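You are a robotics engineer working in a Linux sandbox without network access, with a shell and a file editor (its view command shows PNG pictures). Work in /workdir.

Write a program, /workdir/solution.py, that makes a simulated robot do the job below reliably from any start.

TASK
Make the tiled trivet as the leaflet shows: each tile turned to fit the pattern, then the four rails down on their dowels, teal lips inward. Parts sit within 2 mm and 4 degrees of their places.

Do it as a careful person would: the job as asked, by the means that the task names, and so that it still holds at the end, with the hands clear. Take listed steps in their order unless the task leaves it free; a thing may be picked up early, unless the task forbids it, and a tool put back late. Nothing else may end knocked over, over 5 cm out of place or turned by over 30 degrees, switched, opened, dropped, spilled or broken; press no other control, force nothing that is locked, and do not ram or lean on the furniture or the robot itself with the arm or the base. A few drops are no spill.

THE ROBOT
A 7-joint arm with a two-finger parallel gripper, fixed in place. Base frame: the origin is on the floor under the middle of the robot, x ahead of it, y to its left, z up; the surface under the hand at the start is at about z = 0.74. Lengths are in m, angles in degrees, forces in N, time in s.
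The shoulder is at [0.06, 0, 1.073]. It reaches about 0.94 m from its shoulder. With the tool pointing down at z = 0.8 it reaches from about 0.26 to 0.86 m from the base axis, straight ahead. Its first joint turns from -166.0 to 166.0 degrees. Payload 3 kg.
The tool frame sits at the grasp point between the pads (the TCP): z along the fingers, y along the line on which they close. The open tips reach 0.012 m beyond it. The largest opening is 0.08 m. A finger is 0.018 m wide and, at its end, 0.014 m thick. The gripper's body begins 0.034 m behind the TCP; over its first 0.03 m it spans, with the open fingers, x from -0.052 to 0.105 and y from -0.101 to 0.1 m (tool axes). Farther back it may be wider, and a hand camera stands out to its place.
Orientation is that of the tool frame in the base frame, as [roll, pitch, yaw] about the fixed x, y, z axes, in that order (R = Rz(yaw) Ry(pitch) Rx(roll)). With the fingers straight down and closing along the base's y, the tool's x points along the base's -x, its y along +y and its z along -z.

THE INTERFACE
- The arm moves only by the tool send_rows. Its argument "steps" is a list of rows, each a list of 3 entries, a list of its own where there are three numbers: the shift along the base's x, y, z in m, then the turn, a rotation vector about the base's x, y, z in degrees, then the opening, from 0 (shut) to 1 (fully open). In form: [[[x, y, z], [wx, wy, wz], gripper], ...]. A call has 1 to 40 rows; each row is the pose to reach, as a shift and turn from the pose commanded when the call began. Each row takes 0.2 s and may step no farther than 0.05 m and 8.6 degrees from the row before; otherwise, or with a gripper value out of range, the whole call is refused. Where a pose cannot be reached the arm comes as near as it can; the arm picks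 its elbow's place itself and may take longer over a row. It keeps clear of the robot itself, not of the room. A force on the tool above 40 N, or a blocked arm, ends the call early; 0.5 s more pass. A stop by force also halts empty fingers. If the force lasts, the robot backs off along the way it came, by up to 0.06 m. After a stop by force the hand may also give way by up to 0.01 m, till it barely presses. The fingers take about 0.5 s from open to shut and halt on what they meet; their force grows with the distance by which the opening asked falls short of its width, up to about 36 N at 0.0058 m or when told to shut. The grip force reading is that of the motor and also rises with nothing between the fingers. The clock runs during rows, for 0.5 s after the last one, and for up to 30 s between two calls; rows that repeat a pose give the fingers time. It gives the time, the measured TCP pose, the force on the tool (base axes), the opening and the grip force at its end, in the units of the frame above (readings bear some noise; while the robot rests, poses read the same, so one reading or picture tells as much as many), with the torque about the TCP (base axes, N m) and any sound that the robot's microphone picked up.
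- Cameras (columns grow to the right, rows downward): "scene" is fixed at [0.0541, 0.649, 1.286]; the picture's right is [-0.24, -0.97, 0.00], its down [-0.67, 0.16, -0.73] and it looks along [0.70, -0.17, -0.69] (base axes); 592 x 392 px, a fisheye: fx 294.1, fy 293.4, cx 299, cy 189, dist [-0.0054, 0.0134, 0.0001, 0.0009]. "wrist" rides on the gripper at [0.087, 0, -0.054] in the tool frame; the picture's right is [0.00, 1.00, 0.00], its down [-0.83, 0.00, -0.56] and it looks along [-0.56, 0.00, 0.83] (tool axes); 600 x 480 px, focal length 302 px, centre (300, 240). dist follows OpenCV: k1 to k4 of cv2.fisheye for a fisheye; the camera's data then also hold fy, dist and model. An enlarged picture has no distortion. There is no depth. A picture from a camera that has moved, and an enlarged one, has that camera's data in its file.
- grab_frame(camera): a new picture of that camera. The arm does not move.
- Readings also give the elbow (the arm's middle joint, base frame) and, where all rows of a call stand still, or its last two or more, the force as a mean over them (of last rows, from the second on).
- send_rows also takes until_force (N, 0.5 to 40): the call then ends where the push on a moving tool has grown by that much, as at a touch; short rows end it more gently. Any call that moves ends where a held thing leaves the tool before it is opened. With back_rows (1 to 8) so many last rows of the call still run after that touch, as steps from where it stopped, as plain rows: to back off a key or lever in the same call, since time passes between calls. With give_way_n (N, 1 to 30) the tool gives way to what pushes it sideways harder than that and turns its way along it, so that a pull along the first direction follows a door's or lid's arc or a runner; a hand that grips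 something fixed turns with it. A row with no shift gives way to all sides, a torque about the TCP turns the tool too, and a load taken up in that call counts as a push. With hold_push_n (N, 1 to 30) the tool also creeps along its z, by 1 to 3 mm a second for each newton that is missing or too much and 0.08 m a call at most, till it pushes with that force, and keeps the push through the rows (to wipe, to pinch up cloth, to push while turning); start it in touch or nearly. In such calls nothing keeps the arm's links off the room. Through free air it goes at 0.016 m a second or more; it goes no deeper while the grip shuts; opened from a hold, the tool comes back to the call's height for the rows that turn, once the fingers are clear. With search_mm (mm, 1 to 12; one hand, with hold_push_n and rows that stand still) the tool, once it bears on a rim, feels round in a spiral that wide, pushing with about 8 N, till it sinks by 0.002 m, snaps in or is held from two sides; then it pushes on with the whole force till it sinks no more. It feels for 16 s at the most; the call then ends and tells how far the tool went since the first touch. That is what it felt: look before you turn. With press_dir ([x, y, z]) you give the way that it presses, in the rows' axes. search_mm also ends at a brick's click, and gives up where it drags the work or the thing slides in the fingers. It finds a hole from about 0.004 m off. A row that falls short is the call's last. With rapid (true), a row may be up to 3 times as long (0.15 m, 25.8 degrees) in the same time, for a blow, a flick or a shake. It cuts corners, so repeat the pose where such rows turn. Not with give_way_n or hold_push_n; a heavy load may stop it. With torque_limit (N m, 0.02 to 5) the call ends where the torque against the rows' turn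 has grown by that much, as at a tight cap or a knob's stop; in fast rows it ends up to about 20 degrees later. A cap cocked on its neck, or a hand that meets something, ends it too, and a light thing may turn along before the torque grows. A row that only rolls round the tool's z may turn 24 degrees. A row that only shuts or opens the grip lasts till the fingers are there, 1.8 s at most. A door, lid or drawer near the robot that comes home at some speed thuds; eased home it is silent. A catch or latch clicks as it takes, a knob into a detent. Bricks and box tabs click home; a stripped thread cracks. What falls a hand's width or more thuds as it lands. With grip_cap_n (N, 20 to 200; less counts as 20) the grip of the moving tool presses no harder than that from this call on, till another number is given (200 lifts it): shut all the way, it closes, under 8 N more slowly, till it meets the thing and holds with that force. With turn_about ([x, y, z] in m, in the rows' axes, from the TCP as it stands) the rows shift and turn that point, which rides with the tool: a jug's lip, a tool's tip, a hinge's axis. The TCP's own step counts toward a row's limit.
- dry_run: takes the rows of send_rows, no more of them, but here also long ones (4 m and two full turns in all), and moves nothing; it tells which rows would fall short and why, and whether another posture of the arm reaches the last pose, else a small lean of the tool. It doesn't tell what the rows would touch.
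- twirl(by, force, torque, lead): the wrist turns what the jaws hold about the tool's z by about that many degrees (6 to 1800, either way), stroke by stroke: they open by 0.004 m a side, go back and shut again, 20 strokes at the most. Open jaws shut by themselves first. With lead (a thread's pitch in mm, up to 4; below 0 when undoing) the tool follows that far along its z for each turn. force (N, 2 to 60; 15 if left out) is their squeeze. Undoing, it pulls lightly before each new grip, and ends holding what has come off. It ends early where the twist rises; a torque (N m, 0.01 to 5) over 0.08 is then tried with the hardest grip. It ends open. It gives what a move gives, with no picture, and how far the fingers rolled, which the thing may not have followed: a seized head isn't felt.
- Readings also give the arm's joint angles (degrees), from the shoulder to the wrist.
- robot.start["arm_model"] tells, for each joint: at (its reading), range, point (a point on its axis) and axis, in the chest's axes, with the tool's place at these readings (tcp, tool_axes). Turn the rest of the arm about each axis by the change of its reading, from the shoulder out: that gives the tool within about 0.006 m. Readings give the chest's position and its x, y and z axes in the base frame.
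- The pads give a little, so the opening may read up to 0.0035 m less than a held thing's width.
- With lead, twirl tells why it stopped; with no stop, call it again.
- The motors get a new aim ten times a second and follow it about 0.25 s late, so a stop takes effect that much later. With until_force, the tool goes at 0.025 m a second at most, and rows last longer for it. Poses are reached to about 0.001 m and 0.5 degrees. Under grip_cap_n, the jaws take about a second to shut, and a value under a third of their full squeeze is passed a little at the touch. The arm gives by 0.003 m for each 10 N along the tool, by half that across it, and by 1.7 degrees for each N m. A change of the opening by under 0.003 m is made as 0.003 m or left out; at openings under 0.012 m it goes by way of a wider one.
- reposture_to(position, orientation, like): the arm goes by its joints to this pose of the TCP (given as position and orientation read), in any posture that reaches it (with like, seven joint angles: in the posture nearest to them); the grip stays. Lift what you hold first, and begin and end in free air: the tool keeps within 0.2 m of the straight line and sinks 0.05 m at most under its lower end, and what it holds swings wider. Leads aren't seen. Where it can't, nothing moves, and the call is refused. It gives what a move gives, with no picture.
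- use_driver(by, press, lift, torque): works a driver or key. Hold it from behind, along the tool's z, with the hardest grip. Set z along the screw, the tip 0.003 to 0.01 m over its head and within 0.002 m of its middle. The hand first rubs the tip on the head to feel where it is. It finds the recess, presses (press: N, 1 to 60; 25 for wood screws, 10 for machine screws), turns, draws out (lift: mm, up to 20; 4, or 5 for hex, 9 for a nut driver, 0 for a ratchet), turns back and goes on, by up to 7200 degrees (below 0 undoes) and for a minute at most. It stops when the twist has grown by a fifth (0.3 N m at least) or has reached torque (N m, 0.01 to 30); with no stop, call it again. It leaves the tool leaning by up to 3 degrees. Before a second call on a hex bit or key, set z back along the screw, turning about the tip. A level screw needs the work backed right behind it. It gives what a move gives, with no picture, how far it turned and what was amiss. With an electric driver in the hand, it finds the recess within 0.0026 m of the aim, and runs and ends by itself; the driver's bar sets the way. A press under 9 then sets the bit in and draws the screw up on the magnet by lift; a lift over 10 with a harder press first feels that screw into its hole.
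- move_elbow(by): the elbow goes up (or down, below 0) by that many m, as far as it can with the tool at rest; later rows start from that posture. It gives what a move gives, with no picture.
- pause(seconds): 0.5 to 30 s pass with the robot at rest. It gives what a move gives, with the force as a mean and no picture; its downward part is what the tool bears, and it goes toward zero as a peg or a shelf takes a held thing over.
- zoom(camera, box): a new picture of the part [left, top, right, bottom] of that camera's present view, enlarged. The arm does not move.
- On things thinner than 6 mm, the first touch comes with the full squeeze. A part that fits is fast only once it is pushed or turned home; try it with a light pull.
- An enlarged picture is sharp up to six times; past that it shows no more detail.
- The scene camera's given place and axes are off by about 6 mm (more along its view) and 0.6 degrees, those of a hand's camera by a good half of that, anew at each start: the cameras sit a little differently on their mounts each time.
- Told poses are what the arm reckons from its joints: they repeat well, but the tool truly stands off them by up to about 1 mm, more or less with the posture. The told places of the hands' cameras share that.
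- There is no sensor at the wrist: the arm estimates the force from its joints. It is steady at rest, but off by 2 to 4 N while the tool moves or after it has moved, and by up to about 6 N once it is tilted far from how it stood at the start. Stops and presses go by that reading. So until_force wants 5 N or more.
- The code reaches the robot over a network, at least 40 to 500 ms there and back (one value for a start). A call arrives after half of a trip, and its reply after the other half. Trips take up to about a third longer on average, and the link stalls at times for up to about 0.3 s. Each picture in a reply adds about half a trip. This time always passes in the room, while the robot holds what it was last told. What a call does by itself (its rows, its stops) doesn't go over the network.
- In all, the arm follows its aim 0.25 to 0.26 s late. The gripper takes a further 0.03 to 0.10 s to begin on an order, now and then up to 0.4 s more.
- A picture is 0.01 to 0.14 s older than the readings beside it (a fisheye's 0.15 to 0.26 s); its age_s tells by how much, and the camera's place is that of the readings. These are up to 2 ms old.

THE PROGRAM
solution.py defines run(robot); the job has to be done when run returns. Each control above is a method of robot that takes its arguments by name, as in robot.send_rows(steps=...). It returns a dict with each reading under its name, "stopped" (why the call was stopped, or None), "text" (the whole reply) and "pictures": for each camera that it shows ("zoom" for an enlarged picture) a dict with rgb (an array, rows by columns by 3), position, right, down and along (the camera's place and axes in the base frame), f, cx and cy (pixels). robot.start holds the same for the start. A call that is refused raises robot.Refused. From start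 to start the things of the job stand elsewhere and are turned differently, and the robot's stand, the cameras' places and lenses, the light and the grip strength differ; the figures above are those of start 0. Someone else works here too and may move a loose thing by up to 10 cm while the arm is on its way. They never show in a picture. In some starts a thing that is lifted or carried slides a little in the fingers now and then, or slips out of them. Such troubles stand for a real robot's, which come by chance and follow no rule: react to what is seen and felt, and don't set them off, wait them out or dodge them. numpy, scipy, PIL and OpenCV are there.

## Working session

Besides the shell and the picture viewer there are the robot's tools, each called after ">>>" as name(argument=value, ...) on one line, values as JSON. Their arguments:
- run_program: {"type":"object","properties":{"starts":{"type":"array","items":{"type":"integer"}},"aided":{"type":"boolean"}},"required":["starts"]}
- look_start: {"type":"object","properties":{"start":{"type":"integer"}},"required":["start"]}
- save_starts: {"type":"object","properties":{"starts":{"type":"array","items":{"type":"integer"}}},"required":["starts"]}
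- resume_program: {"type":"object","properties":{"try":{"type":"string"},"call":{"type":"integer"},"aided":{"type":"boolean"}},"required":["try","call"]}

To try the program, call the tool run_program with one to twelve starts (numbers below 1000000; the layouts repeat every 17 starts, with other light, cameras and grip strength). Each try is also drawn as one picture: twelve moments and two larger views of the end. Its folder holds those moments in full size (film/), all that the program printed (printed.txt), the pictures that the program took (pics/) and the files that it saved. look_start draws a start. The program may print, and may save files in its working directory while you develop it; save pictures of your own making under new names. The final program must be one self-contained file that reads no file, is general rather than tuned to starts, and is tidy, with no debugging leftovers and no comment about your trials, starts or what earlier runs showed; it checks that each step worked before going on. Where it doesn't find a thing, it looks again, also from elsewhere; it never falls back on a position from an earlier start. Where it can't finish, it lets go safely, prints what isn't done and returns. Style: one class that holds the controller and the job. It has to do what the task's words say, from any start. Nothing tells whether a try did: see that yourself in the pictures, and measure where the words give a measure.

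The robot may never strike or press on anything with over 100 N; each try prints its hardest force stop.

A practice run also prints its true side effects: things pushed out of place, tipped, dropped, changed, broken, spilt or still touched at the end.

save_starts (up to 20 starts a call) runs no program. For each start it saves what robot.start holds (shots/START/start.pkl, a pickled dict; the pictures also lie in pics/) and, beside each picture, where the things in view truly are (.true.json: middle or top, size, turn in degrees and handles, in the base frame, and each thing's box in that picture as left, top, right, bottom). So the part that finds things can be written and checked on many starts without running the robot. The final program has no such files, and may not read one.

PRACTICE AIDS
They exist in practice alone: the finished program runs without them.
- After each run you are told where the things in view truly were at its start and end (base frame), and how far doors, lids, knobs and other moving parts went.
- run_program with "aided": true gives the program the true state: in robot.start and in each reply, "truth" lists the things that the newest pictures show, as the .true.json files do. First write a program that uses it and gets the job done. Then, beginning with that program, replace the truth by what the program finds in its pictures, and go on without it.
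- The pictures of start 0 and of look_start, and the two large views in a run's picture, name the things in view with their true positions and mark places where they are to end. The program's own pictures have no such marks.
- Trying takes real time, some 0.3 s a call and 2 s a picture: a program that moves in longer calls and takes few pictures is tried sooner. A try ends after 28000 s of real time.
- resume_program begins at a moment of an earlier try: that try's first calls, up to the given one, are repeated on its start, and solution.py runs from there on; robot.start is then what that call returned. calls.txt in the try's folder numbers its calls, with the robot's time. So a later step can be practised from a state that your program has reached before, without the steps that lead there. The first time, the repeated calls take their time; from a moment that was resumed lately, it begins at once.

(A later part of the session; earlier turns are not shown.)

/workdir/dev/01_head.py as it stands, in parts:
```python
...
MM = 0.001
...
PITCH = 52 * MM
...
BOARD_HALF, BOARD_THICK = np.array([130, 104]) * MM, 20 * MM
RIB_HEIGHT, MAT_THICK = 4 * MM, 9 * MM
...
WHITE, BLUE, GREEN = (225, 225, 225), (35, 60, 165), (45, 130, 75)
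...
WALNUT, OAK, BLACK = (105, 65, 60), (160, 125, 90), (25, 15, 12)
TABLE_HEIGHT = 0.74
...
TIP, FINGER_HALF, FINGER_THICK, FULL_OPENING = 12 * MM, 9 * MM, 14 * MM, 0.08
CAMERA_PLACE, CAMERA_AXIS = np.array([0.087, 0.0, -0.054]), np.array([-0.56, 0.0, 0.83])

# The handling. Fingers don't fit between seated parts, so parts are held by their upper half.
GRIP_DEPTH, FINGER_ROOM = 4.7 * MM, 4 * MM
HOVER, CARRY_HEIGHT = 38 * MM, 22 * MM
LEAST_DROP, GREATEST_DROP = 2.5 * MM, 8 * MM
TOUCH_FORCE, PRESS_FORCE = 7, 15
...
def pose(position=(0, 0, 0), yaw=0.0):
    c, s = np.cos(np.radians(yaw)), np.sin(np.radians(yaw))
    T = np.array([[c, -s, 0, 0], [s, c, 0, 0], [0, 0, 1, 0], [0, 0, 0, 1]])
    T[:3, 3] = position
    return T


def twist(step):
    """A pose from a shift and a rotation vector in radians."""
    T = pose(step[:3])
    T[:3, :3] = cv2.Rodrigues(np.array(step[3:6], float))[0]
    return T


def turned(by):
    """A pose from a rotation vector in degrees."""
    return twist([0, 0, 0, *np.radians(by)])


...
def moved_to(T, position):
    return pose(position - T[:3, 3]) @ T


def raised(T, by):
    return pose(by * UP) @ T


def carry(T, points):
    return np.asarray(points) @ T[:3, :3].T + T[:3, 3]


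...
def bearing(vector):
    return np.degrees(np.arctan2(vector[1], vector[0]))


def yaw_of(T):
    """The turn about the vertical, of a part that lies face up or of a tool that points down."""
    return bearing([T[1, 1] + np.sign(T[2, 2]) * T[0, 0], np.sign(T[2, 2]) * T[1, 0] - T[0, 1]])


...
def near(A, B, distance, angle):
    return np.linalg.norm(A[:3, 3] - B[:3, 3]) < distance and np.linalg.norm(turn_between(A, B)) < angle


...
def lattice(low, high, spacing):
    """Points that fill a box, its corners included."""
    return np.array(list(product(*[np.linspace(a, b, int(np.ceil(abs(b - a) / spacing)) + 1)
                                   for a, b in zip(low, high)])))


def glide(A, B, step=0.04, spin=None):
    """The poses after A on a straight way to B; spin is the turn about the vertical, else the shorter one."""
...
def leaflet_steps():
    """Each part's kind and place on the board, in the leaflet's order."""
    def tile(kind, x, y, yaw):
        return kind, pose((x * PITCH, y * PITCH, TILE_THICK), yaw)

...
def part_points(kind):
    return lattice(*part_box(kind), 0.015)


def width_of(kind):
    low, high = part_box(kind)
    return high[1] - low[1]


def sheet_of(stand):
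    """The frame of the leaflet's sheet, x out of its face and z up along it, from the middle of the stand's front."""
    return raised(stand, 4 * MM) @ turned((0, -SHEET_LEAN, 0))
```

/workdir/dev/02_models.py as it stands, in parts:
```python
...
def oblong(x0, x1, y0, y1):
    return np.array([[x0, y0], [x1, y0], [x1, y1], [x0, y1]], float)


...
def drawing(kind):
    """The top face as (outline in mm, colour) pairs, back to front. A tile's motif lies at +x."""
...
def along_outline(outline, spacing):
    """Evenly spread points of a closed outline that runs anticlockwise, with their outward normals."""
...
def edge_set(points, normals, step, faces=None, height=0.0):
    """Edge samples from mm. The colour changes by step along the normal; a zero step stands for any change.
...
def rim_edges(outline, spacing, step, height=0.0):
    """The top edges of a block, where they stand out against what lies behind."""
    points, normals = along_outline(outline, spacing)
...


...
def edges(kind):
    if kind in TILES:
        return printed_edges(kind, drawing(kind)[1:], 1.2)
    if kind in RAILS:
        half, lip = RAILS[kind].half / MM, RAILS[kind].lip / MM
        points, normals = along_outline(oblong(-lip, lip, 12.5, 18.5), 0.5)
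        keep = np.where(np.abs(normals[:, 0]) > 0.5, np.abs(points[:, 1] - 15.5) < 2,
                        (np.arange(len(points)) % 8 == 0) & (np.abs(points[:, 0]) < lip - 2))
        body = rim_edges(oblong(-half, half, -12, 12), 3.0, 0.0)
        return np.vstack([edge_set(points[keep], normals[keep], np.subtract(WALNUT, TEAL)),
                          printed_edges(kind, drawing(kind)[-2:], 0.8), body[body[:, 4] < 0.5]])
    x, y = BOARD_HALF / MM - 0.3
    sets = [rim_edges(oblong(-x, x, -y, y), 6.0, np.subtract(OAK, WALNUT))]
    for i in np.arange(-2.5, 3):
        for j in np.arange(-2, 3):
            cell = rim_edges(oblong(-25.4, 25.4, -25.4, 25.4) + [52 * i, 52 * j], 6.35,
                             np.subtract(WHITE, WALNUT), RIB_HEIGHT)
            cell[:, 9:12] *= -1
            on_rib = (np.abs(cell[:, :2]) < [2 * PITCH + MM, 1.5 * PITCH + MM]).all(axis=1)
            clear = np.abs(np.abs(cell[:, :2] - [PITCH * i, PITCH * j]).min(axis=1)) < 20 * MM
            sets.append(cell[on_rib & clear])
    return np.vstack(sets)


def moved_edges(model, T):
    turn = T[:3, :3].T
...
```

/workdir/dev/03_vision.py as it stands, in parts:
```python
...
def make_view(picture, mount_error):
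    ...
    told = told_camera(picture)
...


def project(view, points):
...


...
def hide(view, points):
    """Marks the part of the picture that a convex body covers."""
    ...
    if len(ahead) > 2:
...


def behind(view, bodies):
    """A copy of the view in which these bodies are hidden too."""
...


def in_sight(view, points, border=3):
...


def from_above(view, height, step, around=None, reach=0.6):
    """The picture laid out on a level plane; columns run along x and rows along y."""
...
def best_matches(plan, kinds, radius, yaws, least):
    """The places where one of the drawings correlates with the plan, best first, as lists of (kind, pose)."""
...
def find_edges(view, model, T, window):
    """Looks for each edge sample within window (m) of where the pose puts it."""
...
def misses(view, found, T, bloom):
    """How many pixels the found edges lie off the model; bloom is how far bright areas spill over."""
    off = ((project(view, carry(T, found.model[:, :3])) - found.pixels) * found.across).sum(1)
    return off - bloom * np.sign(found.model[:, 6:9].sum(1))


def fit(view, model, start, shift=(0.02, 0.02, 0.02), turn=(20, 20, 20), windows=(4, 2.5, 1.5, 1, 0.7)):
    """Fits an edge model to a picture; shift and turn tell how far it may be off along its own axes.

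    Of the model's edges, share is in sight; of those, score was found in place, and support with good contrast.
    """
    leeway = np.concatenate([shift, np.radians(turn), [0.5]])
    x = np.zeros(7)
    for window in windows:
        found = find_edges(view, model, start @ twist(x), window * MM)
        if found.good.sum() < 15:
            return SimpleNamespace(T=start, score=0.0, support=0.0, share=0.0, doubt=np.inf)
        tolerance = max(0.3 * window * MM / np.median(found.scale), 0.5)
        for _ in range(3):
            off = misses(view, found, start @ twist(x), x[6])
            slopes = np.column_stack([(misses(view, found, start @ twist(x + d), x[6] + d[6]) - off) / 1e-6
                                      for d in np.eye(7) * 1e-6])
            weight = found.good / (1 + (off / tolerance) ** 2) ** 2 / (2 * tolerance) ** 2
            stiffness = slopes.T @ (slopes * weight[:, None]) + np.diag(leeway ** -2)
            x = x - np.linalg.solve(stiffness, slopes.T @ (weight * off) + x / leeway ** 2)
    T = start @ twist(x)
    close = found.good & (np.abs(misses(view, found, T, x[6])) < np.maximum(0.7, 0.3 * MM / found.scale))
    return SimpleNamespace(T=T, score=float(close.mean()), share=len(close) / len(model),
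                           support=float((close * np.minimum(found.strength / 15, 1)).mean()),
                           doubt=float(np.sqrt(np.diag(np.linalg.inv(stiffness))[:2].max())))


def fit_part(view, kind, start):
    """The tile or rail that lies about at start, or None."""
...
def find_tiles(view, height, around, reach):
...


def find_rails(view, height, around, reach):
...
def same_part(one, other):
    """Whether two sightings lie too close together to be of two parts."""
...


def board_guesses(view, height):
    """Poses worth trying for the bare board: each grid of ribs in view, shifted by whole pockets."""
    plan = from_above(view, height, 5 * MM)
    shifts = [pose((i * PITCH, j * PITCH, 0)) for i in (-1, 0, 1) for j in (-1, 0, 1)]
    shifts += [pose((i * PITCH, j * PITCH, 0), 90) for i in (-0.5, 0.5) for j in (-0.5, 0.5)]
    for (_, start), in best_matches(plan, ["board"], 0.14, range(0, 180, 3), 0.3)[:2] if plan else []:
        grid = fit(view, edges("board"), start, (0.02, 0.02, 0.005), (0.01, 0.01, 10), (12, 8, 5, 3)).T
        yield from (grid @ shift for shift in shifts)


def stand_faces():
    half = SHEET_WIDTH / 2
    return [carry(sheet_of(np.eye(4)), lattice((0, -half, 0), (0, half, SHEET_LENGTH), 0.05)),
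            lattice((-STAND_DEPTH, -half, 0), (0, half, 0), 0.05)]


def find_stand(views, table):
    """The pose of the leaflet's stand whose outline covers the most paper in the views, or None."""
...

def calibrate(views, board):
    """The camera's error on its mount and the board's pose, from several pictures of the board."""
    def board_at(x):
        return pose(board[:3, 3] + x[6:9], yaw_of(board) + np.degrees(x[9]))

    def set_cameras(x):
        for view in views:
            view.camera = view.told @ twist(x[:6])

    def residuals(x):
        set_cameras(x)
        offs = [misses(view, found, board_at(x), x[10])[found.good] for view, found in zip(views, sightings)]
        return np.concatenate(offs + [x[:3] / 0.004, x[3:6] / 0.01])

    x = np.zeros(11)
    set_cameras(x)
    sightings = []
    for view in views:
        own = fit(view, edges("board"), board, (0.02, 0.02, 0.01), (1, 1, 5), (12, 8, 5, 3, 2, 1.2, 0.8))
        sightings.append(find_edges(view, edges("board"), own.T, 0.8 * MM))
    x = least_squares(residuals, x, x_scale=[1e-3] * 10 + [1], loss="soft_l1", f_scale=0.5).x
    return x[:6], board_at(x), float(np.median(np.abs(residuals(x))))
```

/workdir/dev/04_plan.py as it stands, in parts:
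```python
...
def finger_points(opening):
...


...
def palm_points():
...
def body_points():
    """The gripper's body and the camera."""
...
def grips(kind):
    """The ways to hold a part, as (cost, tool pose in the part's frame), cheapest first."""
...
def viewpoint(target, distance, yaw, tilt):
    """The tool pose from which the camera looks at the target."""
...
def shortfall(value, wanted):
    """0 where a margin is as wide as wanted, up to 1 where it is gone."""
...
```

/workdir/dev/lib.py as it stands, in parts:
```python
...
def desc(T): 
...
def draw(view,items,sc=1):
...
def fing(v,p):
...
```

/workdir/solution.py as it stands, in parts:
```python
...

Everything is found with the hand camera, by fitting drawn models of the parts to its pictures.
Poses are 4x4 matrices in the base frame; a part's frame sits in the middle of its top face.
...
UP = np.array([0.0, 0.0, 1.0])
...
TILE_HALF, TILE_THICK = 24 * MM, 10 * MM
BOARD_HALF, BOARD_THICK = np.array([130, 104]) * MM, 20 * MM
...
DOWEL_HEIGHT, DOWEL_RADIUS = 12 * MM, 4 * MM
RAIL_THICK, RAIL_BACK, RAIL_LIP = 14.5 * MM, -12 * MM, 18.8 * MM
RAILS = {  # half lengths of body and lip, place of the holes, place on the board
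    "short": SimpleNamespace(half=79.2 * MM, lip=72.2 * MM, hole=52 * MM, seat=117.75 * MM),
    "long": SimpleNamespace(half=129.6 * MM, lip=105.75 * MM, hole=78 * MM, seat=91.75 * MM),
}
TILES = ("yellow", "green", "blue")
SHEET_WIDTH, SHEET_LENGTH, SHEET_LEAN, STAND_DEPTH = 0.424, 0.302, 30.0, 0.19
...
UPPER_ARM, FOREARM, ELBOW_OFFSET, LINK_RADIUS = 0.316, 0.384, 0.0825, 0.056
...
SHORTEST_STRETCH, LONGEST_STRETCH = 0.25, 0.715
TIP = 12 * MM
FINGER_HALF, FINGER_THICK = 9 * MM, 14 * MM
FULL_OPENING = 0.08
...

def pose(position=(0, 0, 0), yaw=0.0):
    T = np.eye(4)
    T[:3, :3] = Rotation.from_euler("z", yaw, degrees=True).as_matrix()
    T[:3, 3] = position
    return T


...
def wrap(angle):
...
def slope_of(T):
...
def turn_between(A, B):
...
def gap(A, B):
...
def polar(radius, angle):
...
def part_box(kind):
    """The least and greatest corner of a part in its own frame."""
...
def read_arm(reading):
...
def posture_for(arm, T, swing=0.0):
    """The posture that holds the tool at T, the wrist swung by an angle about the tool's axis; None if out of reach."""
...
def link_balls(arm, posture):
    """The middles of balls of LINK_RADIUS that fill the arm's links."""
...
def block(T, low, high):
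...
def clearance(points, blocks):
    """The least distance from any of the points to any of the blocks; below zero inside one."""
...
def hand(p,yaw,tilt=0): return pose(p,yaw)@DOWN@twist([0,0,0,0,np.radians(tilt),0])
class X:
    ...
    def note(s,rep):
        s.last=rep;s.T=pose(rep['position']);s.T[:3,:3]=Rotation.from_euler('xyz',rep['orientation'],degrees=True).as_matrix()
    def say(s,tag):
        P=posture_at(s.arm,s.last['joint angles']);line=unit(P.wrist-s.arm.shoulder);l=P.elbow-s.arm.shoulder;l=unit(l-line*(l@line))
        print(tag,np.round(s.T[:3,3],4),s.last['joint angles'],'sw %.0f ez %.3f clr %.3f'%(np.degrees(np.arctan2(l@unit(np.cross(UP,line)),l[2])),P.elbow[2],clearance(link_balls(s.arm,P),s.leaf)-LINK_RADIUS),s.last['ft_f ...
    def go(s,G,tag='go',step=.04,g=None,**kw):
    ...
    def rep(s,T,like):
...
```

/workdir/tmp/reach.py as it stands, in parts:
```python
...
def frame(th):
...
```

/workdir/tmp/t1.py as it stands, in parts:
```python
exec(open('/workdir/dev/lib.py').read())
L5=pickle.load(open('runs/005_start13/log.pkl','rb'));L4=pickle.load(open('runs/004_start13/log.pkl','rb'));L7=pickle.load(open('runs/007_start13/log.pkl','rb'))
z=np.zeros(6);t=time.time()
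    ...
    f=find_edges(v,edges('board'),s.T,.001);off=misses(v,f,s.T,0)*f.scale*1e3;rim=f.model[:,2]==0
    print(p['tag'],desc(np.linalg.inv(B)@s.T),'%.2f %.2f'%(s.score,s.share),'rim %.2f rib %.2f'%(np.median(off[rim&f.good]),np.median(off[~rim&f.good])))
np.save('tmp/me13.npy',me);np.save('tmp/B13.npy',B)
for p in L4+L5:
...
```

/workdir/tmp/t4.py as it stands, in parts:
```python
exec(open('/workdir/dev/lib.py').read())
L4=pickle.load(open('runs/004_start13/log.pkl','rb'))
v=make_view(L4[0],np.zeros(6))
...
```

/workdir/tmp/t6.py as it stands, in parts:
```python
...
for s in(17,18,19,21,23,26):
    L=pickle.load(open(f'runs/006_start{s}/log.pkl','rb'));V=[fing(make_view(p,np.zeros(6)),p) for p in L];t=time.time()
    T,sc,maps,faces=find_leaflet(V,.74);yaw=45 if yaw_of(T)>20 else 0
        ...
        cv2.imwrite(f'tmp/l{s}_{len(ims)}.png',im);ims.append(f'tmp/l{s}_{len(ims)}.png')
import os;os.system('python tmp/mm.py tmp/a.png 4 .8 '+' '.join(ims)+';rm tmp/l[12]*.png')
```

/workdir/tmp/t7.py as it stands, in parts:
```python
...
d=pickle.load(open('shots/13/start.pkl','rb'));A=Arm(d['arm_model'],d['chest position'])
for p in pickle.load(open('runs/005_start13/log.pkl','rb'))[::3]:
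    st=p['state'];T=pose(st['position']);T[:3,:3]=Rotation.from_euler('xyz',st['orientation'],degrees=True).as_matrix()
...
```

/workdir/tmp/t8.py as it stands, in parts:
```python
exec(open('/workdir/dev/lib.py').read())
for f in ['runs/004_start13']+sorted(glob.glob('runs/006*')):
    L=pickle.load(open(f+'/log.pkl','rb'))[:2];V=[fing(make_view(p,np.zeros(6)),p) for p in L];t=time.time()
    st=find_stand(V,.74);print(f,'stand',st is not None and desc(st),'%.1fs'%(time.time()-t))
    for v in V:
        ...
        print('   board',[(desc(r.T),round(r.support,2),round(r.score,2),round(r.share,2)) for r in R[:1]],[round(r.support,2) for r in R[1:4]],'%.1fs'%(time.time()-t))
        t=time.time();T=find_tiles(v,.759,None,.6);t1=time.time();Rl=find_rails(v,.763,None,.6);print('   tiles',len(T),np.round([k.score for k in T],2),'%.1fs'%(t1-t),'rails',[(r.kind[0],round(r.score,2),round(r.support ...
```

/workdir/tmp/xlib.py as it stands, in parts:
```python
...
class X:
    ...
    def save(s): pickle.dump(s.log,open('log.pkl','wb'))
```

```bash
cd /workdir; cat > tmp/t9.py <<'E'
exec(open('/workdir/dev/lib.py').read())
L5=pickle.load(open('runs/005_start13/log.pkl','rb'));L4=pickle.load(open('runs/004_start13/log.pkl','rb'));L7=pickle.load(open('runs/007_start13/log.pkl','rb'))
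S=[p for p in L4+L5 if p['tag'][0] in 'bB' and p['f']<400]
V=[fing(make_view(p,np.zeros(6)),p) for p in S]
me,B,r=calibrate(V,pose((.6998,.0805,.76),90));print((me[:3]*1e3).round(2),np.degrees(me[3:]).round(3),desc(B),r)
np.save('tmp/me13.npy',me);np.save('tmp/B13.npy',B)
def groups(v,T,m):
    f=find_edges(v,m,T,.0012);off=misses(v,f,T,0)*np.sign(f.model[:,6:9].sum(1));rim=f.model[:,2]==0
    e=v.camera[:3,3]-carry(T,f.model[:,:3]);sl=np.abs((f.model[:,3:6]@T[:3,:3].T*e).sum(1)/e[:,2])
    return f,off,rim,sl
rows=[]
for p in [p for p in L4+L5 if p['tag'][0] in 'bB']:
    v=fing(make_view(p,me),p)
    s=fit(v,edges('board'),B,(.02,.02,.0003),turn=(.01,.01,5),windows=(2,1,.7))
    if not s.score: continue
    f,off,rim,sl=groups(v,s.T,edges('board'))
    print(p['tag'],desc(np.linalg.inv(B)@s.T),'%.2f %.2f'%(s.score,s.share),'mm/px %.2f'%(np.median(f.scale)*1e3),'px rim %.2f rib %.2f'%(np.median(off[rim&f.good]) if (rim&f.good).any() else 9,np.median(off[~rim&f.good])))
    rows+=list(np.c_[off,rim,sl,f.scale*1e3][f.good])
R=np.array(rows)
for rim in(0,1):
  for a,b in((0,.3),(.3,.55),(.55,.8),(.8,2)):
    print(rim,a,[ '%.2f(%d)'%(np.median(R[m,0]*R[m,3]),m.sum()) if (m:=(R[:,1]==rim)&(R[:,3]>a)&(R[:,3]<=b)&(R[:,2]>=c)&(R[:,2]<d)).sum()>5 else '-' for c,d in((0,.15),(.15,.3),(.3,.6),(.6,1),(1,3))])
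E
python tmp/t9.py
```

```text
[-1.19  1.53 -0.56] [0.109 0.253 0.302] (699.6 80.5 760.0) rp 0.0 0.0 yaw 90.04 0.2769306966460703
b1 (-0.0 0.1 0.1) rp 0.0 -0.0 yaw -0.03 0.92 0.52 mm/px 1.32 px rim 0.29 rib 0.63
b2 (0.1 -0.1 -0.1) rp 0.0 0.0 yaw 0.00 0.93 0.38 mm/px 0.88 px rim 0.39 rib 0.54
b3 (-0.2 0.3 -0.1) rp 0.0 -0.0 yaw -0.01 0.87 0.59 mm/px 0.83 px rim 0.41 rib 0.51
b4 (-0.1 -0.0 -0.3) rp 0.0 -0.0 yaw 0.02 0.93 0.54 mm/px 0.88 px rim 0.51 rib 0.49
b5 (0.4 0.0 -0.2) rp 0.0 0.0 yaw 0.07 0.87 0.52 mm/px 0.82 px rim 0.40 rib 0.44
b6 (-0.1 0.0 -0.0) rp 0.0 0.0 yaw -0.04 0.89 0.59 mm/px 0.82 px rim 0.36 rib 0.53
B0_34 (0.0 0.1 0.3) rp 0.0 0.0 yaw 0.05 0.94 0.60 mm/px 0.93 px rim 0.23 rib 0.52
Bz1 (0.3 -0.0 -0.0) rp -0.0 -0.0 yaw 0.02 0.98 0.10 mm/px 0.31 px rim 0.42 rib 0.49
Bz2 (-0.2 -0.0 0.0) rp 0.0 -0.0 yaw 0.04 0.93 0.11 mm/px 0.31 px rim 0.26 rib 0.36
B0_0 (-0.0 -0.4 -0.4) rp 0.0 0.0 yaw 0.00 0.93 0.55 mm/px 0.89 px rim 0.54 rib 0.49
Bz1 (0.7 -0.2 -0.0) rp -0.0 -0.0 yaw 0.09 0.86 0.05 mm/px 0.25 px rim 0.33 rib 0.52
Bz2 (-0.5 -0.5 -0.1) rp -0.0 0.0 yaw -0.03 0.77 0.07 mm/px 0.25 px rim 1.10 rib 0.33
B-80_15 (-0.0 -0.0 0.2) rp 0.0 -0.0 yaw -0.00 0.95 0.64 mm/px 0.91 px rim 0.37 rib 0.55
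B90_15 (-0.1 -0.0 0.4) rp 0.0 0.0 yaw -0.05 0.94 0.64 mm/px 0.91 px rim 0.21 rib 0.51
B180_34 (-0.2 -0.0 0.0) rp 0.0 0.0 yaw -0.03 0.91 0.62 mm/px 0.93 px rim 0.38 rib 0.51
Bz1 (-0.5 0.2 -0.1) rp 0.0 0.0 yaw 0.01 1.00 0.15 mm/px 0.32 px rim 0.56 rib 0.59
Bz2 (0.2 0.2 -0.0) rp 0.0 -0.0 yaw 0.02 0.85 0.13 mm/px 0.32 px rim 0.50 rib 0.48
B180_0 (0.4 -0.1 0.0) rp 0.0 0.0 yaw -0.01 0.94 0.57 mm/px 0.93 px rim 0.42 rib 0.46
Bz1 (0.2 -0.1 -0.1) rp 0.0 0.0 yaw -0.10 0.90 0.08 mm/px 0.27 px rim 0.45 rib 0.30
Bz2 (0.6 -0.3 -0.1) rp 0.0 -0.0 yaw 0.09 0.92 0.07 mm/px 0.28 px rim 0.59 rib 0.57
0 0 ['0.16(38)', '0.19(71)', '0.06(45)', '-', '-']
0 0.3 ['0.16(8)', '0.11(20)', '0.15(46)', '-', '-']
0 0.55 ['0.57(113)', '0.45(209)', '0.37(136)', '0.28(34)', '-']
0 0.8 ['0.63(379)', '0.55(373)', '0.37(553)', '0.40(278)', '0.39(93)']
1 0 ['-', '-', '0.17(20)', '0.10(17)', '-']
1 0.3 ['-', '-', '0.15(141)', '-', '-']
1 0.55 ['-', '-0.04(69)', '0.27(18)', '-', '-']
1 0.8 ['-', '0.15(109)', '0.32(640)', '0.51(344)', '0.50(150)']
```

```bash
cd /workdir; python - <<'E'
s=open('/workdir/dev/02_models.py').read()
s=s.replace('''    x, y = BOARD_HALF / MM - 0.3
    sets = [rim_edges(oblong(-x, x, -y, y), 6.0, np.subtract(OAK, WALNUT))]
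''','''    if kind == "grid":  # from afar a rib is a thin line, and both its sides count
        return np.vstack([edge_set(*along_outline(rib, 6.0), np.subtract(WALNUT, WHITE), height=RIB_HEIGHT * 0.7)
                          for rib, _ in drawing("board")[2:]])
    x, y = BOARD_HALF / MM - 0.3
    sets = [rim_edges(oblong(-x, x, -y, y), 6.0, np.subtract(OAK, WALNUT))]
''')
open('/workdir/dev/02_models.py','w').write(s)
s=open('/workdir/dev/03_vision.py').read()
s=s.replace('''grid = fit(view, edges("board"), start''','''grid = fit(view, edges("grid"), start''')
s=s.replace("    return off - bloom * np.sign(found.model[:, 6:9].sum(1))","    return off - (BLOOM + bloom) * np.sign(found.model[:, 6:9].sum(1))")
s=s.replace('''"""How many pixels the found edges lie off the model; bloom is how far bright areas spill over."""''','''"""How many pixels the found edges lie off the model, where bright areas spill over by BLOOM + bloom."""''')
s=s.replace("np.radians(turn), [0.5]])","np.radians(turn), [0.3]])")
open('/workdir/dev/03_vision.py','w').write(s)
s=open('/workdir/dev/01_head.py').read()
s=s.replace("np.array([-0.56, 0.0, 0.83])\n","np.array([-0.56, 0.0, 0.83])\nBLOOM = 0.4  # pixels\n")
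open('/workdir/dev/01_head.py','w').write(s)
s=open('/workdir/tmp/t8.py').read()
s=s.replace("edges('board')","edges('grid')").replace("        t=time.time();T=find_tiles","        continue\n        t=time.time();T=find_tiles").replace("st=find_stand(V,.74)","st=None")
open('/workdir/tmp/t8.py','w').write(s)
E
python tmp/t8.py
```

```text
runs/004_start13 stand False 0.0s
   board [('(699.8 79.1 758.0) rp -0.0 0.0 yaw 90.20', 0.95, 0.98, 1.0)] [0.76, 0.76, 0.76] 1.3s
   board [('(699.2 80.9 758.7) rp -0.0 0.0 yaw 90.34', 0.89, 0.93, 0.99)] [0.83, 0.72, 0.71] 0.8s
runs/006_start17 stand False 0.0s
   board [('(550.9 519.1 750.6) rp -0.0 0.0 yaw 134.72', 0.98, 0.98, 0.74)] [0.98, 0.77, 0.76] 1.1s
   board [('(544.9 520.0 749.3) rp 0.0 -0.0 yaw 134.51', 0.97, 0.99, 1.0)] [0.79, 0.79, 0.78] 1.8s
runs/006_start18 stand False 0.0s
   board [('(700.6 -17.6 758.4) rp 0.0 -0.0 yaw 90.04', 0.9, 0.93, 1.0)] [0.77, 0.76, 0.74] 1.2s
   board [('(698.8 -19.3 757.1) rp 0.0 -0.0 yaw 90.03', 0.98, 0.99, 0.89)] [0.96, 0.83, 0.8] 1.2s
runs/006_start19 stand False 0.0s
   board [('(694.9 -23.0 749.3) rp -0.0 -0.0 yaw 89.78', 0.45, 0.54, 1.0)] [0.4, 0.38, 0.38] 1.3s
   board [('(694.3 -18.3 748.0) rp 0.0 -0.0 yaw 89.83', 0.48, 0.56, 0.9)] [0.48, 0.46, 0.45] 1.7s
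runs/006_start21 stand False 0.0s
   board [] [] 0.6s
   board [('(475.8 583.6 755.9) rp -0.0 0.0 yaw 134.79', 0.99, 0.99, 1.0)] [0.8, 0.79, 0.79] 1.6s
runs/006_start23 stand False 0.0s
   board [('(689.5 -21.9 760.9) rp -0.0 0.0 yaw 89.73', 0.48, 0.54, 1.0)] [0.44, 0.44, 0.43] 1.1s
   board [('(698.9 -22.8 760.8) rp -0.0 -0.0 yaw 89.53', 0.99, 0.99, 0.87)] [0.97, 0.79, 0.78] 1.4s
runs/006_start26 stand False 0.0s
   board [('(578.4 482.5 759.1) rp -0.0 0.0 yaw 135.09', 0.99, 1.0, 0.92)] [0.96, 0.8, 0.79] 1.2s
   board [('(578.5 480.9 757.4) rp 0.0 -0.0 yaw 134.94', 0.95, 0.96, 1.0)] [0.8, 0.78, 0.77] 1.2s
```

```bash
cd /workdir; cat > tmp/t10.py <<'E'
exec(open('/workdir/dev/lib.py').read())
ims=[]
for s in(19,23):
    L=pickle.load(open(f'runs/006_start{s}/log.pkl','rb'));v=fing(make_view(L[0],np.zeros(6)),L[0])
    plan=from_above(v,.76,5*MM)
    for (_,st), in best_matches(plan,['board'],.14,range(0,180,3),.3)[:2]:
        g=fit(v, edges("grid"), st, (0.02, 0.02, 0.005), (0.01, 0.01, 10), (12, 8, 5, 3));print(desc(st),desc(g.T),g.score)
    T=pose((.6995,-.0195,.76),90);g=fit(v,edges('grid'),T,turn=(.01,.01,10),windows=(3,2,1.5));print(desc(g.T),g.score,g.support)
    im=draw(v,[('grid',g.T)],5);c=(project(v,T[:3,3])*5).astype(int);ims.append(im[c[1]-300:c[1]+300,c[0]-400:c[0]+400])
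cv2.imwrite('tmp/a.png',np.hstack(ims))
E
python tmp/t10.py
```

```text
(685.0 -21.7 760.0) rp 0.0 0.0 yaw 90.00 (692.8 -22.9 750.3) rp -0.0 -0.0 yaw 89.76 0.47706422018348627
(708.0 -23.1 748.5) rp 0.0 -0.0 yaw 89.76 0.9376146788990826 0.8809576971798737
(687.1 -24.5 760.0) rp 0.0 0.0 yaw 90.00 (689.3 -21.9 760.9) rp -0.0 0.0 yaw 89.71 0.5357798165137615
(701.3 -22.0 761.7) rp -0.0 -0.0 yaw 89.58 0.9302752293577982 0.8570458162673996
```

View /workdir/tmp/a.png

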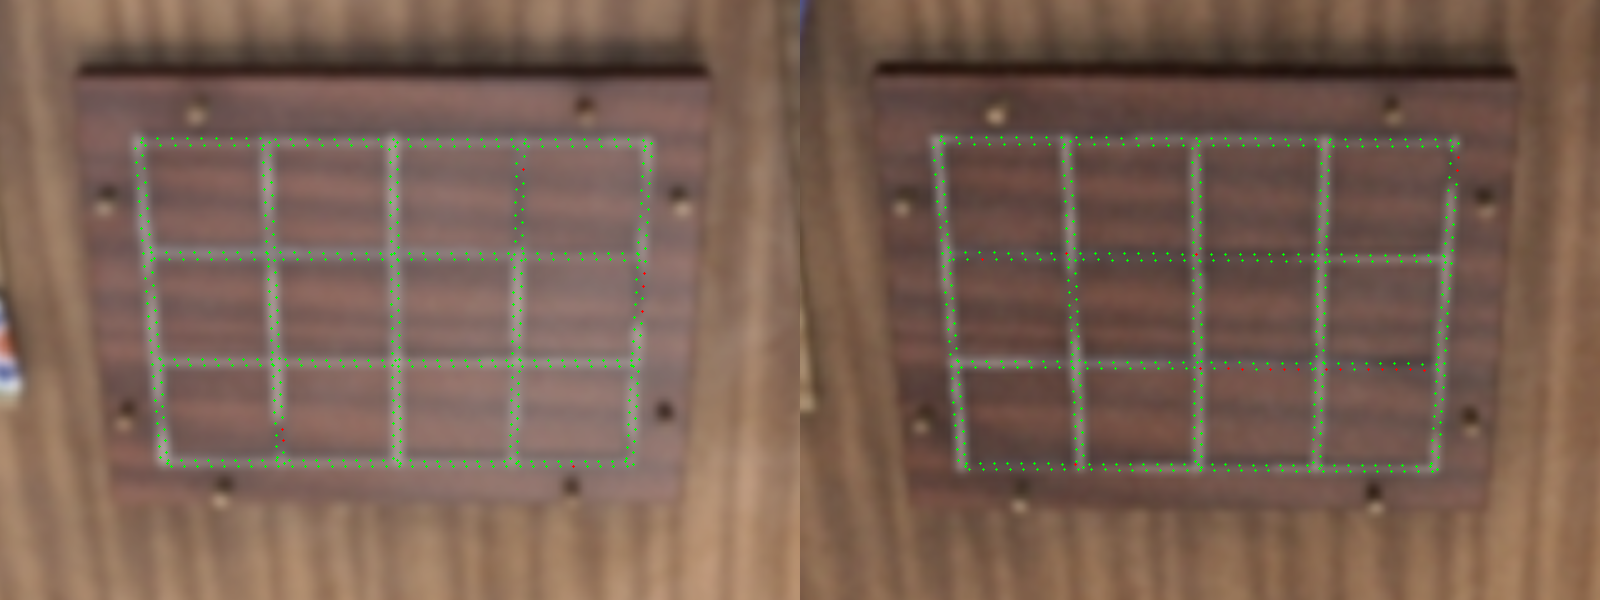

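```bash
cd /workdir; python - <<'E'
s=open('/workdir/dev/03_vision.py').read()
a=s.index('def board_guesses');b=s.index('def stand_faces')
s=s[:a]+'''def find_bare_board(view, height):
    """The best fit of the board's ribs anywhere in the view, or None."""
    def best(starts, windows):
        fits = [fit(view, edges("grid"), start, (0.02, 0.02, 0.005), (0.01, 0.01, 10), windows) for start in starts]
        return max(fits, key=lambda seen: seen.support * seen.share ** 0.3)

    plan = from_above(view, height, 5 * MM)
    jogs = [pose(shift) for shift in lattice((-0.012, -0.012, 0), (0.012, 0.012, 0), 0.013)]
    pockets = [pose((i * PITCH, j * PITCH, 0)) for i in (-1, 0, 1) for j in (-1, 0, 1)]
    pockets += [pose((i * PITCH, j * PITCH, 0), 90) for i in (-0.5, 0.5) for j in (-0.5, 0.5)]
    for (_, start), in best_matches(plan, ["board"], 0.14, range(0, 180, 3), 0.3)[:3] if plan else []:
        grid = best([start @ jog for jog in jogs], (8, 5, 3))
        seen = best([grid.T @ pocket for pocket in pockets], (4, 3, 2, 1.5))
        if seen.support > 0.65 and seen.share > 0.6:
            return seen
    return None


'''+s[b:]
a=s.index('def calibrate')
s=s[:a]+'''def calibrate(views, board):
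    """The camera's error on its mount, the board's pose and the misfit in pixels, from several views of the board."""
    def board_at(x):
        return pose(board[:3, 3] + x[6:9], yaw_of(board) + np.degrees(x[9]))

    def residuals(x):
        for view in views:
            view.camera = view.told @ twist(x[:6])
        offs = [misses(view, found, board_at(x), x[10])[found.good] for view, found in zip(views, sightings)]
        return np.concatenate(offs + [x[:3] / 0.004, x[3:6] / 0.01])

    sightings = []
    for view in views:
        own = fit(view, edges("grid"), board, (0.02, 0.02, 0.005), (1, 1, 5), (10, 6, 4, 2))
        own = fit(view, edges("board"), own.T, (0.02, 0.02, 0.01), (1, 1, 5), (3, 2, 1.2, 0.8))
        sightings.append(find_edges(view, edges("board"), own.T, 0.8 * MM))
    x = least_squares(residuals, np.zeros(11), x_scale=[1e-3] * 10 + [1], loss="soft_l1", f_scale=0.5).x
    return x[:6], board_at(x), float(np.percentile(np.abs(residuals(x)), 70))


'''
open('/workdir/dev/03_vision.py','w').write(s)
E
cat > tmp/t8.py <<'E'
exec(open('/workdir/dev/lib.py').read())
for f in ['runs/004_start13']+sorted(glob.glob('runs/006*')):
    L=pickle.load(open(f+'/log.pkl','rb'))[:2];V=[fing(make_view(p,np.zeros(6)),p) for p in L]
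    for v in V:
        t=time.time();r=find_bare_board(v,.76)
        print(f,r and (desc(r.T),round(r.support,2),round(r.score,2),round(r.share,2)),'%.1fs'%(time.time()-t))
E
python tmp/t8.py
```

```text
runs/004_start13 ('(699.8 79.1 758.0) rp -0.0 0.0 yaw 90.20', 0.95, 0.98, 1.0) 1.7s
runs/004_start13 ('(699.2 80.9 758.7) rp -0.0 0.0 yaw 90.34', 0.89, 0.93, 0.99) 1.2s
runs/006_start17 ('(550.9 519.1 750.6) rp -0.0 0.0 yaw 134.72', 0.98, 0.98, 0.74) 1.3s
runs/006_start17 ('(544.9 519.9 749.3) rp 0.0 -0.0 yaw 134.51', 0.97, 0.99, 1.0) 1.4s
runs/006_start18 ('(700.6 -17.6 758.4) rp 0.0 -0.0 yaw 90.04', 0.9, 0.93, 1.0) 1.3s
runs/006_start18 ('(698.8 -19.3 757.1) rp 0.0 -0.0 yaw 90.03', 0.98, 0.99, 0.89) 1.4s
runs/006_start19 ('(708.0 -23.1 748.5) rp 0.0 -0.0 yaw 89.77', 0.88, 0.94, 1.0) 1.2s
runs/006_start19 ('(706.7 -18.2 748.2) rp -0.0 -0.0 yaw 89.80', 0.98, 0.99, 0.89) 1.2s
runs/006_start21 None 0.6s
runs/006_start21 ('(475.8 583.6 755.9) rp -0.0 0.0 yaw 134.79', 0.99, 0.99, 1.0) 1.3s
runs/006_start23 ('(701.3 -22.0 761.7) rp -0.0 -0.0 yaw 89.57', 0.86, 0.93, 1.0) 1.2s
runs/006_start23 ('(698.9 -22.8 760.8) rp -0.0 -0.0 yaw 89.53', 0.99, 0.99, 0.87) 1.1s
runs/006_start26 ('(578.4 482.6 759.1) rp -0.0 0.0 yaw 135.09', 0.99, 1.0, 0.92) 1.2s
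runs/006_start26 ('(578.5 481.0 757.4) rp 0.0 -0.0 yaw 134.94', 0.95, 0.96, 1.0) 1.1s
```

```bash
cd /workdir; cat > dev/05_job.py <<'E'
class TrivetMaker:
    """Drives the robot through the job. A step that doesn't work raises RuntimeError and is planned afresh."""

    def __init__(self, robot):
        self.robot = robot
        self.arm = read_arm(robot.start)
        self.note(robot.start)
        self.opening = FULL_OPENING
        self.mount = np.zeros(6)
        self.table = TABLE_HEIGHT
        self.board = None
        self.stand = None
        self.wide_views = []
        self.mats = []
        self.loose = []
        self.vacated = []
        self.failed_grasps = []
        self.held = None
        self.seats = [SimpleNamespace(kind=kind, place=place, taken=None) for kind, place in leaflet_steps()]

    # ------------------------------------------------------------ the job

    def make(self):
        try:
            self.survey()
            self.calibrate_camera()
            self.find_parts()
            for kinds in (TILES, RAILS):
                self.complete([seat for seat in self.seats if seat.kind in kinds])
            print("The trivet is made.")
        except (RuntimeError, self.robot.Refused) as trouble:
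            print(f"Stopped: {trouble}. Not in place:",
                  ", ".join(seat.kind for seat in self.seats if seat.taken is None) or "nothing known")
        self.finish()

    def complete(self, seats):
        for _ in range(3):
            for seat in seats:
                self.fill(seat)
            if self.review():
                return
        raise RuntimeError("parts keep leaving their places")

    def fill(self, seat):
        setbacks = 0
        for _ in range(20):
            if seat.taken is not None or setbacks >= 10:
                break
            try:
                self.work_on(seat)
            except (RuntimeError, self.robot.Refused) as trouble:
                print(f"{seat.kind}: {trouble}")
                setbacks += 1
                self.recover()
        if seat.taken is None:
            raise RuntimeError(f"a {seat.kind} could not be put in its place")

    def work_on(self, seat):
        """Takes the next step toward filling a seat."""
        if self.held is None:
            self.take(self.choose(seat), seat)
        if self.held.kind == seat.kind and not self.lying_in(seat) and self.plan_release(self.held.grip, seat):
            self.put(seat)
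        else:
            self.set_aside()

    def recover(self):
        """Gets the hand free of the table and looks for whatever has gone astray."""
        try:
            if self.held is not None and not self.gripping():
                self.held = None
                self.set_fingers(FULL_OPENING)
            self.follow(glide(self.tool, self.lifted(self.tool)))
            if self.held is None:
                self.search(self.tool[:3, 3])
        except (RuntimeError, self.robot.Refused) as trouble:
            print(f"While recovering: {trouble}")

    def finish(self):
        """Lets go of what is held and takes the hand away."""
        if self.held is not None and self.gripping():
            try:
                self.set_aside()
            except (RuntimeError, self.robot.Refused):
                self.feel_down(raised(self.tool, self.table - self.lowest(self.tool)))
                self.release()
        self.held = None
        self.follow(glide(self.tool, raised(self.tool, max(0.0, self.table + 0.16 - self.tool[2, 3]))))
        self.set_fingers(FULL_OPENING)

    # ------------------------------------------------------------ moving

    def note(self, reading):
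        self.reading = reading
        self.tool = pose(reading["position"])
        self.tool[:3, :3] = Rotation.from_euler("xyz", reading["orientation"], degrees=True).as_matrix()

    def follow(self, poses, **options):
        """Sends the tool through the poses; False if it was stopped or fell short."""
        while poses:
            turns = np.array([turn_between(self.tool, T) for T in poses[:39]])
            count = int(np.cumprod(np.linalg.norm(turns, axis=1) < 165).sum())
            rows = [[(T[:3, 3] - self.tool[:3, 3]).tolist(), turn.tolist(), self.opening / FULL_OPENING]
                    for T, turn in zip(poses[:count], turns)]
            self.note(self.robot.send_rows(steps=rows + rows[-1:], **options))
            if self.reading["stopped"] or not near(self.tool, poses[count - 1], 0.008, 1.0 + 2.0 * (count == len(poses))):
                return False
            poses = poses[count:]
        return True

    def require(self, arrived):
        if self.held is not None and not self.gripping():
            raise RuntimeError(f"the {self.held.kind} slipped out of the fingers")
        if not arrived:
            raise RuntimeError(f"the arm didn't get through ({self.reading['stopped'] or 'it fell short'})")

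    def go(self, goal):
        self.require(self.follow(self.route(goal)))

    def settle(self, goal, within=0.3 * MM):
        """A short straight move, repeated until the arm reads the goal."""
        for _ in range(4):
            if near(self.tool, goal, within, 0.35):
                return
            self.require(self.follow(glide(self.tool, goal, 0.015)))

    def feel_down(self, goal, force=TOUCH_FORCE):
        """Moves slowly toward the goal until the tool meets something; gives the way that was left."""
        self.follow(glide(self.tool, goal, 2 * MM), until_force=force)
        return self.tool[2, 3] - goal[2, 3]

    def set_fingers(self, opening):
        self.opening = min(opening, FULL_OPENING)
        self.note(self.robot.send_rows(steps=[[[0, 0, 0], [0, 0, 0], self.opening / FULL_OPENING]]))

    def gripping(self):
        return self.reading["grip_width"] > 6 * MM

    def release(self):
        self.set_fingers(self.reading["grip_width"] + 2 * FINGER_ROOM)
        self.held = None

    def reposture(self, swing=0.0):
        """Brings the elbow and wrist into a planned posture, with the tool where it is."""
        posture = posture_for(self.arm, self.tool, swing)
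        if posture is None or posture.spare < 0:
            return
        self.note(self.robot.reposture_to(position=self.reading["position"], orientation=self.reading["orientation"],
                                          like=posture.joints.tolist()))

    def untwist(self):
        """Sets the elbow upright again where it has wandered to a side."""
        planned = posture_for(self.arm, self.tool)
        joints = self.reading["joint angles"]
        if planned and (abs(joints[4]) > 60 or np.linalg.norm(planned.elbow - self.reading["elbow"]) > 0.09):
            self.require(self.follow(glide(self.tool, raised(self.tool, max(0.0, self.table + 0.16 - self.tool[2, 3])))))
            self.reposture()

    def azimuth(self, position):
        return bearing(position - self.arm.shoulder)

    def spin_to(self, goal):
        """The turn about the vertical that takes the tool to the goal within the range of the last joint."""
        middle = self.arm.limits[6].mean()
        last_joint = middle + wrap(self.azimuth(goal[:3, 3]) - yaw_of(goal) - middle)
        rough = self.azimuth(goal[:3, 3]) - self.azimuth(self.tool[:3, 3]) - last_joint + self.reading["joint angles"][6]
        return rough + wrap(yaw_of(goal) - yaw_of(self.tool) - rough)

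    def hand_points(self):
        """The hand and what it holds, in the tool's frame."""
        points = [body_points(), *finger_points(round(self.reading["grip_width"], 3))]
        if self.held is not None:
            points.append(carry(np.linalg.inv(self.held.grip), part_points(self.held.kind)))
        return np.vstack(points)

    def lowest(self, T):
        return carry(T, self.hand_points())[:, 2].min()

    def lifted(self, T, extra=0.0):
        """The pose raised, if need be, to where the hand and its load pass over everything on the table."""
        return raised(T, max(0.0, self.table + BOARD_THICK + CARRY_HEIGHT + extra - self.lowest(T)))

    def leeway(self, T):
        """How far the hand, its load and the arm keep from the leaflet; minus infinity out of reach."""
        posture = posture_for(self.arm, T)
        if posture is None or posture.joints[5] < self.arm.limits[5, 0] + 2:
            return -np.inf
        return min(clearance(carry(T, self.hand_points()), self.leaflet_blocks()), self.arm_room(posture))

    def arm_room(self, posture):
        return clearance(link_balls(self.arm, posture), self.leaflet_blocks()) - LINK_RADIUS

    def upright(self, T):
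        """A pose near T with the fingers straight down, from which the hand can turn freely."""
        offset = (T[:3, 3] - self.arm.shoulder) * [1, 1, 0]
        return hand(T[:3, 3] - offset * max(0.0, 1 - 0.72 / np.linalg.norm(offset)) + 0.03 * UP, yaw_of(T))

    def ways_to(self, goal):
        """Ways to the goal, the plainest first: up, across with the turn made on the way or at one end, down."""
        spin = self.spin_to(goal)
        hubs = [None] if self.board is None else [None, self.board[:3, 3]]
        for extra, hub, early in product((0.0, 0.05, 0.12, 0.3), hubs, (None, True, False)):
            start, end = self.lifted(self.tool, extra), self.lifted(goal, extra)
            first, last = (self.upright(T) if slope_of(T) > 15 and abs(spin) > 60 else T for T in (start, end))
            if hub is not None:
                position = np.array([hub[0], hub[1], max(first[2, 3], last[2, 3])])
            else:
                position = {None: (first + last)[:3, 3] / 2, True: first[:3, 3], False: last[:3, 3]}[early]
            if early is None:
                turning = glide(first, last, np.inf, spin)
                halfway = moved_to(turning[(len(turning) - 1) // 2], position)
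                done = spin * ((len(turning) - 1) // 2 + 1) / len(turning)
            else:
                halfway, done = moved_to(last if early else first, position), spin * early
            across = (glide(start, first) + glide(first, halfway, spin=done) + glide(halfway, last, spin=spin - done)
                      + glide(last, end))
            way = glide(self.tool, start, 0.02) + [self.lifted(T) for T in across] + glide(end, goal, 0.02)
            yield [T for before, T in zip([self.tool] + way, way) if not near(before, T, 0.05 * MM, 0.01)] or [goal]

    def route(self, goal):
        wanted = min(0.02, *(room - 2 * MM for room in map(self.leeway, (self.tool, goal)) if np.isfinite(room)), 0.02)
        best, widest = None, -np.inf
        for way in self.ways_to(goal):
            room = min([self.leeway(T) for T in way if not near(T, self.tool, 0.01, 3)], default=np.inf)
            if room >= wanted:
                return way
            if room > widest:
                best, widest = way, room
        if widest < min(wanted, 3 * MM):
            raise RuntimeError("there is no free way to go")
        return best

    # ------------------------------------------------------------ what stands where

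    def leaflet_blocks(self):
        if self.stand is None:
            return []
        return [block(sheet_of(self.stand), (-0.05, -SHEET_WIDTH / 2, 0), (0, SHEET_WIDTH / 2, SHEET_LENGTH)),
                block(self.stand, (-STAND_DEPTH, -SHEET_WIDTH / 2, 0), (0, SHEET_WIDTH / 2, 0.008))]

    def seated(self):
        return [SimpleNamespace(kind=seat.kind, T=self.board @ seat.taken, doubt=0.0)
                for seat in self.seats if seat.taken is not None]

    def blocks(self, around, without=None):
        """The solid things within a hand's span of a pose."""
        dowels = [seat.place @ pose((side * RAILS[seat.kind].hole, 0, -RAIL_THICK))
                  for seat in self.seats if seat.kind in RAILS for side in (-1, 1)]
        things = [block(self.board @ T, (-DOWEL_RADIUS, -DOWEL_RADIUS, 0), (DOWEL_RADIUS, DOWEL_RADIUS, DOWEL_HEIGHT))
                  for T in dowels]
        things += [block(part.T, *part_box(part.kind)) for part in self.loose + self.seated() if part is not without]
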